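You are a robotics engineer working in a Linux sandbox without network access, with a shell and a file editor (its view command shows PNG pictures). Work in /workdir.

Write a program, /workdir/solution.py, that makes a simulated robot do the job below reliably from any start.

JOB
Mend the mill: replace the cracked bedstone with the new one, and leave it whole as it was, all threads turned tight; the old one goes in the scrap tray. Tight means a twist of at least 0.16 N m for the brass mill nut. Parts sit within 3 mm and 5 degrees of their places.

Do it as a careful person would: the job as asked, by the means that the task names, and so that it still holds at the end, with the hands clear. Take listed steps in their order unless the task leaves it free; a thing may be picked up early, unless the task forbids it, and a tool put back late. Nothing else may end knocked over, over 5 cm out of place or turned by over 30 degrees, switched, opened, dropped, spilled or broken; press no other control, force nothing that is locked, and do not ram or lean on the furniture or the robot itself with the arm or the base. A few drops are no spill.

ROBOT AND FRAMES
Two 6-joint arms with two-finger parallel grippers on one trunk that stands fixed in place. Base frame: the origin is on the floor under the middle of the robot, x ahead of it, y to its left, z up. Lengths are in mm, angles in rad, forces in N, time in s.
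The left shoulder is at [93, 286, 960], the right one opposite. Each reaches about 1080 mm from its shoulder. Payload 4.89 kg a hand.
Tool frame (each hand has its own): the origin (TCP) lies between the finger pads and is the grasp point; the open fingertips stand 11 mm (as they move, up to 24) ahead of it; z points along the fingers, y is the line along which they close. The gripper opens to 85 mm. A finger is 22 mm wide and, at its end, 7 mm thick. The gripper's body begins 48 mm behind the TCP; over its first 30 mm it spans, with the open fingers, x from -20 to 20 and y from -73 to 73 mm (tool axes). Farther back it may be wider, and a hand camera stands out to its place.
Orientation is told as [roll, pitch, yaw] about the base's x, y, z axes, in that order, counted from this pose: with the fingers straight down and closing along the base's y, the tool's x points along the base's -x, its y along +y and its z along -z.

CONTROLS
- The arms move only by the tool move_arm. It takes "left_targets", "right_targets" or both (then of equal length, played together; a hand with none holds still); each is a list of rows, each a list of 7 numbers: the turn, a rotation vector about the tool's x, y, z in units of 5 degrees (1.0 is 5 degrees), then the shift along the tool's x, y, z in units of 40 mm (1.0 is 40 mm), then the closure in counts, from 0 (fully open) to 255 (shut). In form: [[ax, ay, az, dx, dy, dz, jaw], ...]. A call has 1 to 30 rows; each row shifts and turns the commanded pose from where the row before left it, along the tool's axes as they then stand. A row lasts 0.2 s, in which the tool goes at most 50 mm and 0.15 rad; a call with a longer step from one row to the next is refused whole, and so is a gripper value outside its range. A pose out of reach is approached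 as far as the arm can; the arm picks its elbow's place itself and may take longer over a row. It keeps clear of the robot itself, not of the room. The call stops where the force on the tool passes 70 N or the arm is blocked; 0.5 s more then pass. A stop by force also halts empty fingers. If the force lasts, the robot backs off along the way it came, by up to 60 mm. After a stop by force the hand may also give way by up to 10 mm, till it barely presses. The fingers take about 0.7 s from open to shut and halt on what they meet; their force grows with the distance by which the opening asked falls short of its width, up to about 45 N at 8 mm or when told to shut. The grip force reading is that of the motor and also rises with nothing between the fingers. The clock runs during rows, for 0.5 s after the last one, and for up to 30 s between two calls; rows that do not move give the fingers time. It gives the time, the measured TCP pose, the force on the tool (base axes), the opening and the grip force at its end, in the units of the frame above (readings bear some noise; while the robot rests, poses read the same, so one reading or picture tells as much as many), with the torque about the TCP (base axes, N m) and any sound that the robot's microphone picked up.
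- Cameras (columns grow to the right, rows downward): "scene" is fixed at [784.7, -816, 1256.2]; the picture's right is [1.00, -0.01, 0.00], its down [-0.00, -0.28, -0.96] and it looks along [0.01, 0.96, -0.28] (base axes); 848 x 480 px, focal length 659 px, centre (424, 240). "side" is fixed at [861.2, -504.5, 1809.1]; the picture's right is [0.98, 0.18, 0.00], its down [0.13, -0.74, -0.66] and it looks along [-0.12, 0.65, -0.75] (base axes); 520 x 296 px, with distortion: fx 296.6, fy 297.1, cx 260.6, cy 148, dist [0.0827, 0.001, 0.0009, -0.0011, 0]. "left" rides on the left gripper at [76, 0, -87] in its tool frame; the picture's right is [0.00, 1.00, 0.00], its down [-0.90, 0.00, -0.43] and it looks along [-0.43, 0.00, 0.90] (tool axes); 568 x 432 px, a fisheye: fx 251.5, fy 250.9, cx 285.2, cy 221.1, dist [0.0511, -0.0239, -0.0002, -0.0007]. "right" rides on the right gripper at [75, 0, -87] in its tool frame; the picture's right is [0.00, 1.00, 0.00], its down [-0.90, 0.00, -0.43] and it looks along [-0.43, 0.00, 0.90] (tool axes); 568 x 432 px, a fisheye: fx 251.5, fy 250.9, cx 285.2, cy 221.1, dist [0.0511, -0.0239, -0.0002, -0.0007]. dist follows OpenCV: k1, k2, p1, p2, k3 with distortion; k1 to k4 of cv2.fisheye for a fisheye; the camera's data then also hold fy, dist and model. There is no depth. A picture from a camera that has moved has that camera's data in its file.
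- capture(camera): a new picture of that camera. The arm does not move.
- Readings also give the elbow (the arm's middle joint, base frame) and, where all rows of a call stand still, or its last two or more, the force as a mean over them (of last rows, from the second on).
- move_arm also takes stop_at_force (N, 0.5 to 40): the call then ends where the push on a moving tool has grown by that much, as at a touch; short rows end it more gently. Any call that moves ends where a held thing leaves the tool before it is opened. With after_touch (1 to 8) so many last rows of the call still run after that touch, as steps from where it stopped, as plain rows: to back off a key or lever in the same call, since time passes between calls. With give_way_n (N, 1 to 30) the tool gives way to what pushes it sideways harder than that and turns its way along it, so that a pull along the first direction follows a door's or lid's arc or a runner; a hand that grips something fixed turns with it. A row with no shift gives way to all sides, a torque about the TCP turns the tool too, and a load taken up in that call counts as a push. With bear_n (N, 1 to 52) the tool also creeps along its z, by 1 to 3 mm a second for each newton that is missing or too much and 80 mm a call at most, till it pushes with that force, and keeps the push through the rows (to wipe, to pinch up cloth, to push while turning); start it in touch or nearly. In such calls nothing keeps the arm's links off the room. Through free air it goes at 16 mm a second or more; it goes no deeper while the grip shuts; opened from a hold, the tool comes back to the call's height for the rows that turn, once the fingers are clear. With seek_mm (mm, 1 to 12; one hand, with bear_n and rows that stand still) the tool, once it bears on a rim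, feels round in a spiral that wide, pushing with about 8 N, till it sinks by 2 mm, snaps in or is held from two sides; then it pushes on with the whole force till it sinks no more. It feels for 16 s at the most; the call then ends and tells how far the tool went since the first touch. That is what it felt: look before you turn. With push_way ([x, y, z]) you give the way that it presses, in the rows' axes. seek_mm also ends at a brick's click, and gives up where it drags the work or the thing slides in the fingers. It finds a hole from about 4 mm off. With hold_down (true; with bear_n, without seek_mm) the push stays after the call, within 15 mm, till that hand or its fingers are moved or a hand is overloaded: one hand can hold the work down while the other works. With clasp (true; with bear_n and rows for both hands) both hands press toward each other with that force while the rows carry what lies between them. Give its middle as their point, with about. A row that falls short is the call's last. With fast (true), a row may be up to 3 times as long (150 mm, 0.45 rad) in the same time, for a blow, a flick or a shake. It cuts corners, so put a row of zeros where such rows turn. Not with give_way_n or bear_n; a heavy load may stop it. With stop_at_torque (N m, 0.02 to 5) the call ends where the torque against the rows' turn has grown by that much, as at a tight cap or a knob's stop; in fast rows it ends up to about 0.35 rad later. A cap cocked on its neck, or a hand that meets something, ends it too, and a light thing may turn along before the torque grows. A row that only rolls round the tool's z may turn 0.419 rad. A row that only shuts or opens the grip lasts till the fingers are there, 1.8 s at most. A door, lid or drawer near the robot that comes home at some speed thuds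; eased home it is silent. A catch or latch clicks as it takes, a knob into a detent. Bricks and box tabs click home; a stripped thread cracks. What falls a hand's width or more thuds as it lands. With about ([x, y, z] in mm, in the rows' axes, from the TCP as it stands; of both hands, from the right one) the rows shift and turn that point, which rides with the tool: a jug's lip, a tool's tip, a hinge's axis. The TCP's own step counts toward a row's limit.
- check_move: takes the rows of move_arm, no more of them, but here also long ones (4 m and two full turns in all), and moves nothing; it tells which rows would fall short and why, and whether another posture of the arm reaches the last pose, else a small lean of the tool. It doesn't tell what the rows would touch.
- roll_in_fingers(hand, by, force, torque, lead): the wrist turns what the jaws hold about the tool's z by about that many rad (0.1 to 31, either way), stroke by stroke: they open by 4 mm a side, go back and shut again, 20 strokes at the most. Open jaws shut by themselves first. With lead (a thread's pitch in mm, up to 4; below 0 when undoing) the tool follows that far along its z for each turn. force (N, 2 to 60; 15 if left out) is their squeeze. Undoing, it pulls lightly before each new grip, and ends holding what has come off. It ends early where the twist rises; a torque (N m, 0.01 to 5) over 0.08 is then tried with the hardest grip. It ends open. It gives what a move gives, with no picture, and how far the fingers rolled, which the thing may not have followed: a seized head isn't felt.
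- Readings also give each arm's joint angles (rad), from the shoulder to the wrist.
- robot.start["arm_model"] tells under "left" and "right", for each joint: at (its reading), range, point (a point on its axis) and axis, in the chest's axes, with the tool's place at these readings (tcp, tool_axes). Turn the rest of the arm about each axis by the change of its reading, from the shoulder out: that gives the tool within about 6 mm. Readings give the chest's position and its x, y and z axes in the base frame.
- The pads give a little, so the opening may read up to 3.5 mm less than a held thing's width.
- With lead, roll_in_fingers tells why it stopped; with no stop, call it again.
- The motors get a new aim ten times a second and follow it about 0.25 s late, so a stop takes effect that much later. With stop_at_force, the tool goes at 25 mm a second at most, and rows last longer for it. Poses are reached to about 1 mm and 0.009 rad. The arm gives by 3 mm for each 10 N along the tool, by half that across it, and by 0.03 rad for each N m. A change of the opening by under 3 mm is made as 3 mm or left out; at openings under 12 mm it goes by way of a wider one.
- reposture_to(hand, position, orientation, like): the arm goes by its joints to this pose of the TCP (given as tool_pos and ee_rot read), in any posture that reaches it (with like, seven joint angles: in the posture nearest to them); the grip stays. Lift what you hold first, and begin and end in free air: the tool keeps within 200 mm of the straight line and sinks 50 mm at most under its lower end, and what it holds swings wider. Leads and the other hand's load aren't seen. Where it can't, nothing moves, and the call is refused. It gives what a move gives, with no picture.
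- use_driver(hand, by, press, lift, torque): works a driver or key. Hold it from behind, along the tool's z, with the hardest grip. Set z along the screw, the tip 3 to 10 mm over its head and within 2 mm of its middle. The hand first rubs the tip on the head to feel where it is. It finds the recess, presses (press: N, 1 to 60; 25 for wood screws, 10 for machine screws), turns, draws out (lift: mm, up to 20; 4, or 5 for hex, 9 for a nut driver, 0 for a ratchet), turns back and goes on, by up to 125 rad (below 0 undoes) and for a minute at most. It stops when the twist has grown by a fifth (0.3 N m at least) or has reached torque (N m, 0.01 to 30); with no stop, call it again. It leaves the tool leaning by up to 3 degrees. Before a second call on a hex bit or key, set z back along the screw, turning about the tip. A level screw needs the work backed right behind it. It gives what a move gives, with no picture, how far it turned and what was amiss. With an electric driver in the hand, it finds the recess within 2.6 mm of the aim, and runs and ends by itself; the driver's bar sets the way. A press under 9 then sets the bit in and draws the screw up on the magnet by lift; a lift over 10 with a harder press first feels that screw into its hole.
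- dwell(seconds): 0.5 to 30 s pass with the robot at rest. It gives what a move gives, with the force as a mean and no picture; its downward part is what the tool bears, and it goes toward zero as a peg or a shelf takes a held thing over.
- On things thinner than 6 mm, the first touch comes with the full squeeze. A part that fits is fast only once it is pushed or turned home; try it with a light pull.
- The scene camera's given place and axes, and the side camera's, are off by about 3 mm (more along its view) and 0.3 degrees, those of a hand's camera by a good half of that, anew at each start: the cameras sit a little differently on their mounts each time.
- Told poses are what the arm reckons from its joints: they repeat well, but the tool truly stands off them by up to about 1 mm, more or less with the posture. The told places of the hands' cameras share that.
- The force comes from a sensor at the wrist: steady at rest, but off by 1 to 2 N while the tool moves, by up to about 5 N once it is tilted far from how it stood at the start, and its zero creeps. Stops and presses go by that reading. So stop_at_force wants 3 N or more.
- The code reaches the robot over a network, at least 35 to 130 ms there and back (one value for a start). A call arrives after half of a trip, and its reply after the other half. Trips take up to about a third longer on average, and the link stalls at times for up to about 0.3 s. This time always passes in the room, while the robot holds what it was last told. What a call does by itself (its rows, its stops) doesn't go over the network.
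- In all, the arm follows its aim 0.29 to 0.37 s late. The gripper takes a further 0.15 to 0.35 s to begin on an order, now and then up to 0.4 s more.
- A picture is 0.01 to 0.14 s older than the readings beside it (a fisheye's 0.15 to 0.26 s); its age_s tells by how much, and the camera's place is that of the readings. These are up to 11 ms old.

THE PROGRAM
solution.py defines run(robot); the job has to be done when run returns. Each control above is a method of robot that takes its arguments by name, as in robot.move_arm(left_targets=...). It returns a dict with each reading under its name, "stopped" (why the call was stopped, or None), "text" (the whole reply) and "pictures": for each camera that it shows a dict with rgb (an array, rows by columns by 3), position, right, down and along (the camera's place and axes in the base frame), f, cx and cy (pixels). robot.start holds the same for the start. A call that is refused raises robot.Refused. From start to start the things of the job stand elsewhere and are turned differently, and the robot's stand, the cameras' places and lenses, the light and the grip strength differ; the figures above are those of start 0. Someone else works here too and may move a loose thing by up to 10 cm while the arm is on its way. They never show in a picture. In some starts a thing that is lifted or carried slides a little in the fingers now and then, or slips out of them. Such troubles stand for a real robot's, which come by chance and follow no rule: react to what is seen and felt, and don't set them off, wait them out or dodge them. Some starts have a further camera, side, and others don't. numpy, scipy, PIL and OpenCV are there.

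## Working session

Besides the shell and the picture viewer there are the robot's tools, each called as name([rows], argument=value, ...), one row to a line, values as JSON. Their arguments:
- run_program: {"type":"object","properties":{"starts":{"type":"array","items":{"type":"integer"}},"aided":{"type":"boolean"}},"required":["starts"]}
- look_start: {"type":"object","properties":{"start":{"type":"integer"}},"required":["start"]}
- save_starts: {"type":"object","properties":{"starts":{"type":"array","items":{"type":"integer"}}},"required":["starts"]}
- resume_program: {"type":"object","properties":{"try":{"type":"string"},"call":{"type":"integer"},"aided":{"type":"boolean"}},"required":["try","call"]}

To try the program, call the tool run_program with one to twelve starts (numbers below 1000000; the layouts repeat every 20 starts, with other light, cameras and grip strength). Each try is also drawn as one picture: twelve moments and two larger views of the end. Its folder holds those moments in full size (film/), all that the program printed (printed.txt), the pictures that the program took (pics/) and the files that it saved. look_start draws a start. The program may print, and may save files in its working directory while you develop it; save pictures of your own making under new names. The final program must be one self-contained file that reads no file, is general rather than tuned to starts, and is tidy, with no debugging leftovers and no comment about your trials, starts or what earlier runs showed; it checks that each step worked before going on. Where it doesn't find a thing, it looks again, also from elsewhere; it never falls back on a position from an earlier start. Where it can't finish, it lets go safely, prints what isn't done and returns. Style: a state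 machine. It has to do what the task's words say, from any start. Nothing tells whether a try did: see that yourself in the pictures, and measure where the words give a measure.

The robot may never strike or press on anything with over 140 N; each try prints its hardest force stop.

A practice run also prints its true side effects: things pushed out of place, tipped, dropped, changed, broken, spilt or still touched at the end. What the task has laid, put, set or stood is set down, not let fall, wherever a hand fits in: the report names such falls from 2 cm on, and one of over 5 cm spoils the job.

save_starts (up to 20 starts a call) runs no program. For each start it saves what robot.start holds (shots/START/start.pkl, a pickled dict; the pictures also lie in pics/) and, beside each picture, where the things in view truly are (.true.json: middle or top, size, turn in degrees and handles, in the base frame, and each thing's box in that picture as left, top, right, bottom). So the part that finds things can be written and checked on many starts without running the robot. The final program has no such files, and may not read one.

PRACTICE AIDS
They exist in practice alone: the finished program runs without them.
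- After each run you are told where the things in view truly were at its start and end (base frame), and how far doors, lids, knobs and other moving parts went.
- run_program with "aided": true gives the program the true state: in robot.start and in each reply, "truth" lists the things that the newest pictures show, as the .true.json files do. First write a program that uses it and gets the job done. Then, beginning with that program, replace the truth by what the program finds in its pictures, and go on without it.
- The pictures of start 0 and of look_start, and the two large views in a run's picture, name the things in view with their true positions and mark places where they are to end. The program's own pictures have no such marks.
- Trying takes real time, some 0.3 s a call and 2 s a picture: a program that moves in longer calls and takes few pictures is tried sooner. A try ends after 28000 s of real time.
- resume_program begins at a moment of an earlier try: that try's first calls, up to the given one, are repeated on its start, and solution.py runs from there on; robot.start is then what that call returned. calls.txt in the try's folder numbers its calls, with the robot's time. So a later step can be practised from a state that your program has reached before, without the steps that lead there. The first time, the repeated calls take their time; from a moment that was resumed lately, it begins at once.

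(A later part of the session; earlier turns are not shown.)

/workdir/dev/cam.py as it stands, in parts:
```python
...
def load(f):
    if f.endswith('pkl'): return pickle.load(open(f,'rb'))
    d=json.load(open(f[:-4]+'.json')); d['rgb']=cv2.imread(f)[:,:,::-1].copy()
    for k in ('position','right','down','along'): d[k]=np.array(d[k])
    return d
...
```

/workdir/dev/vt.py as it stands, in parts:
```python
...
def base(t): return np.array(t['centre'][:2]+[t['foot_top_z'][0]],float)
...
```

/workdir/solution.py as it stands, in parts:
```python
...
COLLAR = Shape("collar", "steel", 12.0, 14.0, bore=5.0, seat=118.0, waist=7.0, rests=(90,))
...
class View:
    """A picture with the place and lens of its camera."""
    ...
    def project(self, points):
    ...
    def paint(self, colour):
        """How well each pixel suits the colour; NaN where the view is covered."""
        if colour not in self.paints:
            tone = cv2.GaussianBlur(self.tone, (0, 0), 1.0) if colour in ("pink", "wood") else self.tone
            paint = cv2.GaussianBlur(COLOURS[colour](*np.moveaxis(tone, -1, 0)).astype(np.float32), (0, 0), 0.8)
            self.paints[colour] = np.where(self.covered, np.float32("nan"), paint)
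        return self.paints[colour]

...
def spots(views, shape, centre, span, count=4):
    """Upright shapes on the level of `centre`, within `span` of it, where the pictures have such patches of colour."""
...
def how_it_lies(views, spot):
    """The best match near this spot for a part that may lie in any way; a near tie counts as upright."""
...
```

View /tmp/m1.png

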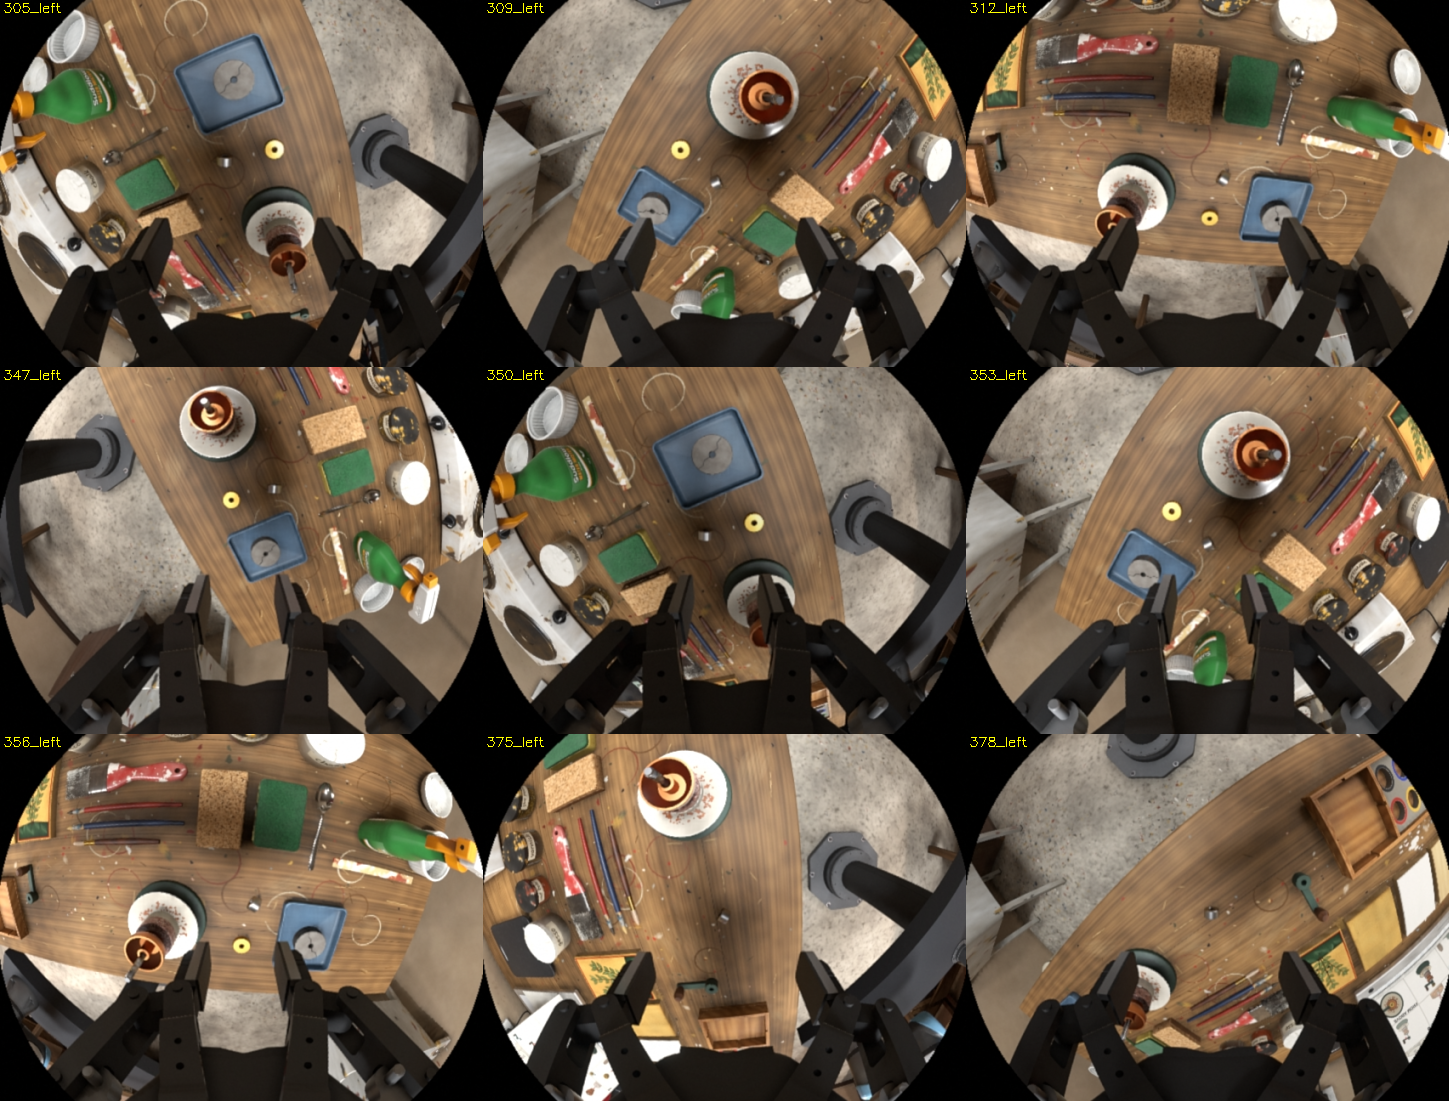

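```bash
cd /workdir/dev; cat > u1.py <<'E'
import sys,json,glob,cv2,numpy as np
sys.path.insert(0,'/workdir')
from solution import *
def pic(run,n,cam='left'):
    f=f'/workdir/runs/{run}/pics/{n:03d}_{cam}'
    d=json.load(open(f+'.json')); d={k:(np.array(v) if isinstance(v,list) else v) for k,v in d.items()}
    d['rgb']=cv2.imread(f+'.png')[:,:,::-1].copy(); return d
if __name__=='__main__':
  for ns,c in (((305,309,312),(865,150)),((321,325,328),(865,150)),((334,337,341),(865,150)),((350,353,356),(865,150)),((375,378,381),(591,350)),((390,394,397),(591,350)),((406,409,412),(591,350)),((486,489,492),(591,350)),((384,387),(591,350)),((331,),(865,150))):
    vs=[View(pic('013_start121',n)) for n in ns]
    sp=spots(vs,COLLAR,np.array([*c,800.]),40,6)
    print(ns)
    for s in sp:
        t=how_it_lies(vs,s); print('   ',s.base.round(),t.base.round(1),round(t.quality,2),round(math.degrees(t.tilt)),round(math.degrees(t.yaw)))
E
python3 u1.py; python3 - <<'E'
import sys; sys.path.insert(0,'/workdir/dev')
from u1 import *
ims=[]
for ns,c in (((305,309,312),(865,150)),((350,353,356),(865,150)),((375,378,381),(591,350)),((486,489,492),(591,350))):
    row=[]
    for n in ns:
        v=View(pic('013_start121',n)); p=v.project(np.array([*c,812.])).round().astype(int)
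        sl=np.s_[p[1]-20:p[1]+20,p[0]-20:p[0]+20]
        a=cv2.resize(v.picture['rgb'][sl][:,:,::-1],None,fx=6,fy=6,interpolation=cv2.INTER_CUBIC)
        b=cv2.resize(np.dstack([np.uint8(255*np.nan_to_num(v.paint('steel')[sl]))]*3),None,fx=6,fy=6,interpolation=cv2.INTER_CUBIC)
        row+=[a,b]
    ims.append(np.hstack(row))
cv2.imwrite('/tmp/m2.png',np.vstack(ims))
E
```

```text
(305, 309, 312)
    [871. 162. 800.] [873.2 157.  800. ] 0.34 90 105
    [891. 120. 800.] [893.6 108.4 800. ] 0.15 90 42
(321, 325, 328)
    [871. 162. 800.] [875.2 161.2 800. ] 0.38 90 12
    [891. 120. 800.] [897.4 112.2 800. ] 0.16 90 44
(334, 337, 341)
    [873. 162. 800.] [876.2 161.6 800. ] 0.38 90 12
    [893. 122. 800.] [907.5 121.8 800. ] 0.15 90 37
(350, 353, 356)
    [873. 162. 800.] [875.2 160.8 800. ] 0.38 90 9
    [891. 120. 800.] [898.2 112.6 800. ] 0.17 90 45
(375, 378, 381)
    [591. 350. 800.] [589.  346.2 800. ] 0.35 90 265
(390, 394, 397)
    [591. 350. 800.] [589.6 348.5 800. ] 0.36 90 270
(406, 409, 412)
    [591. 350. 800.] [594.  348.5 800. ] 0.35 90 150
(486, 489, 492)
    [591. 350. 800.] [590.8 346.  800. ] 0.33 90 104
(384, 387)
    [591. 348. 800.] [594.  347.8 800. ] 0.37 90 176
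(331,)
    [873. 162. 800.] [872.  164.7 800. ] 0.3 90 124
    [853. 112. 800.] [847.8  99.8 800. ] 0.27 90 144
    [827. 144. 800.] [817.2 133.6 800. ] 0.13 0 0
    [891. 122. 800.] [881.2 127.5 800. ] 0.16 90 136
```

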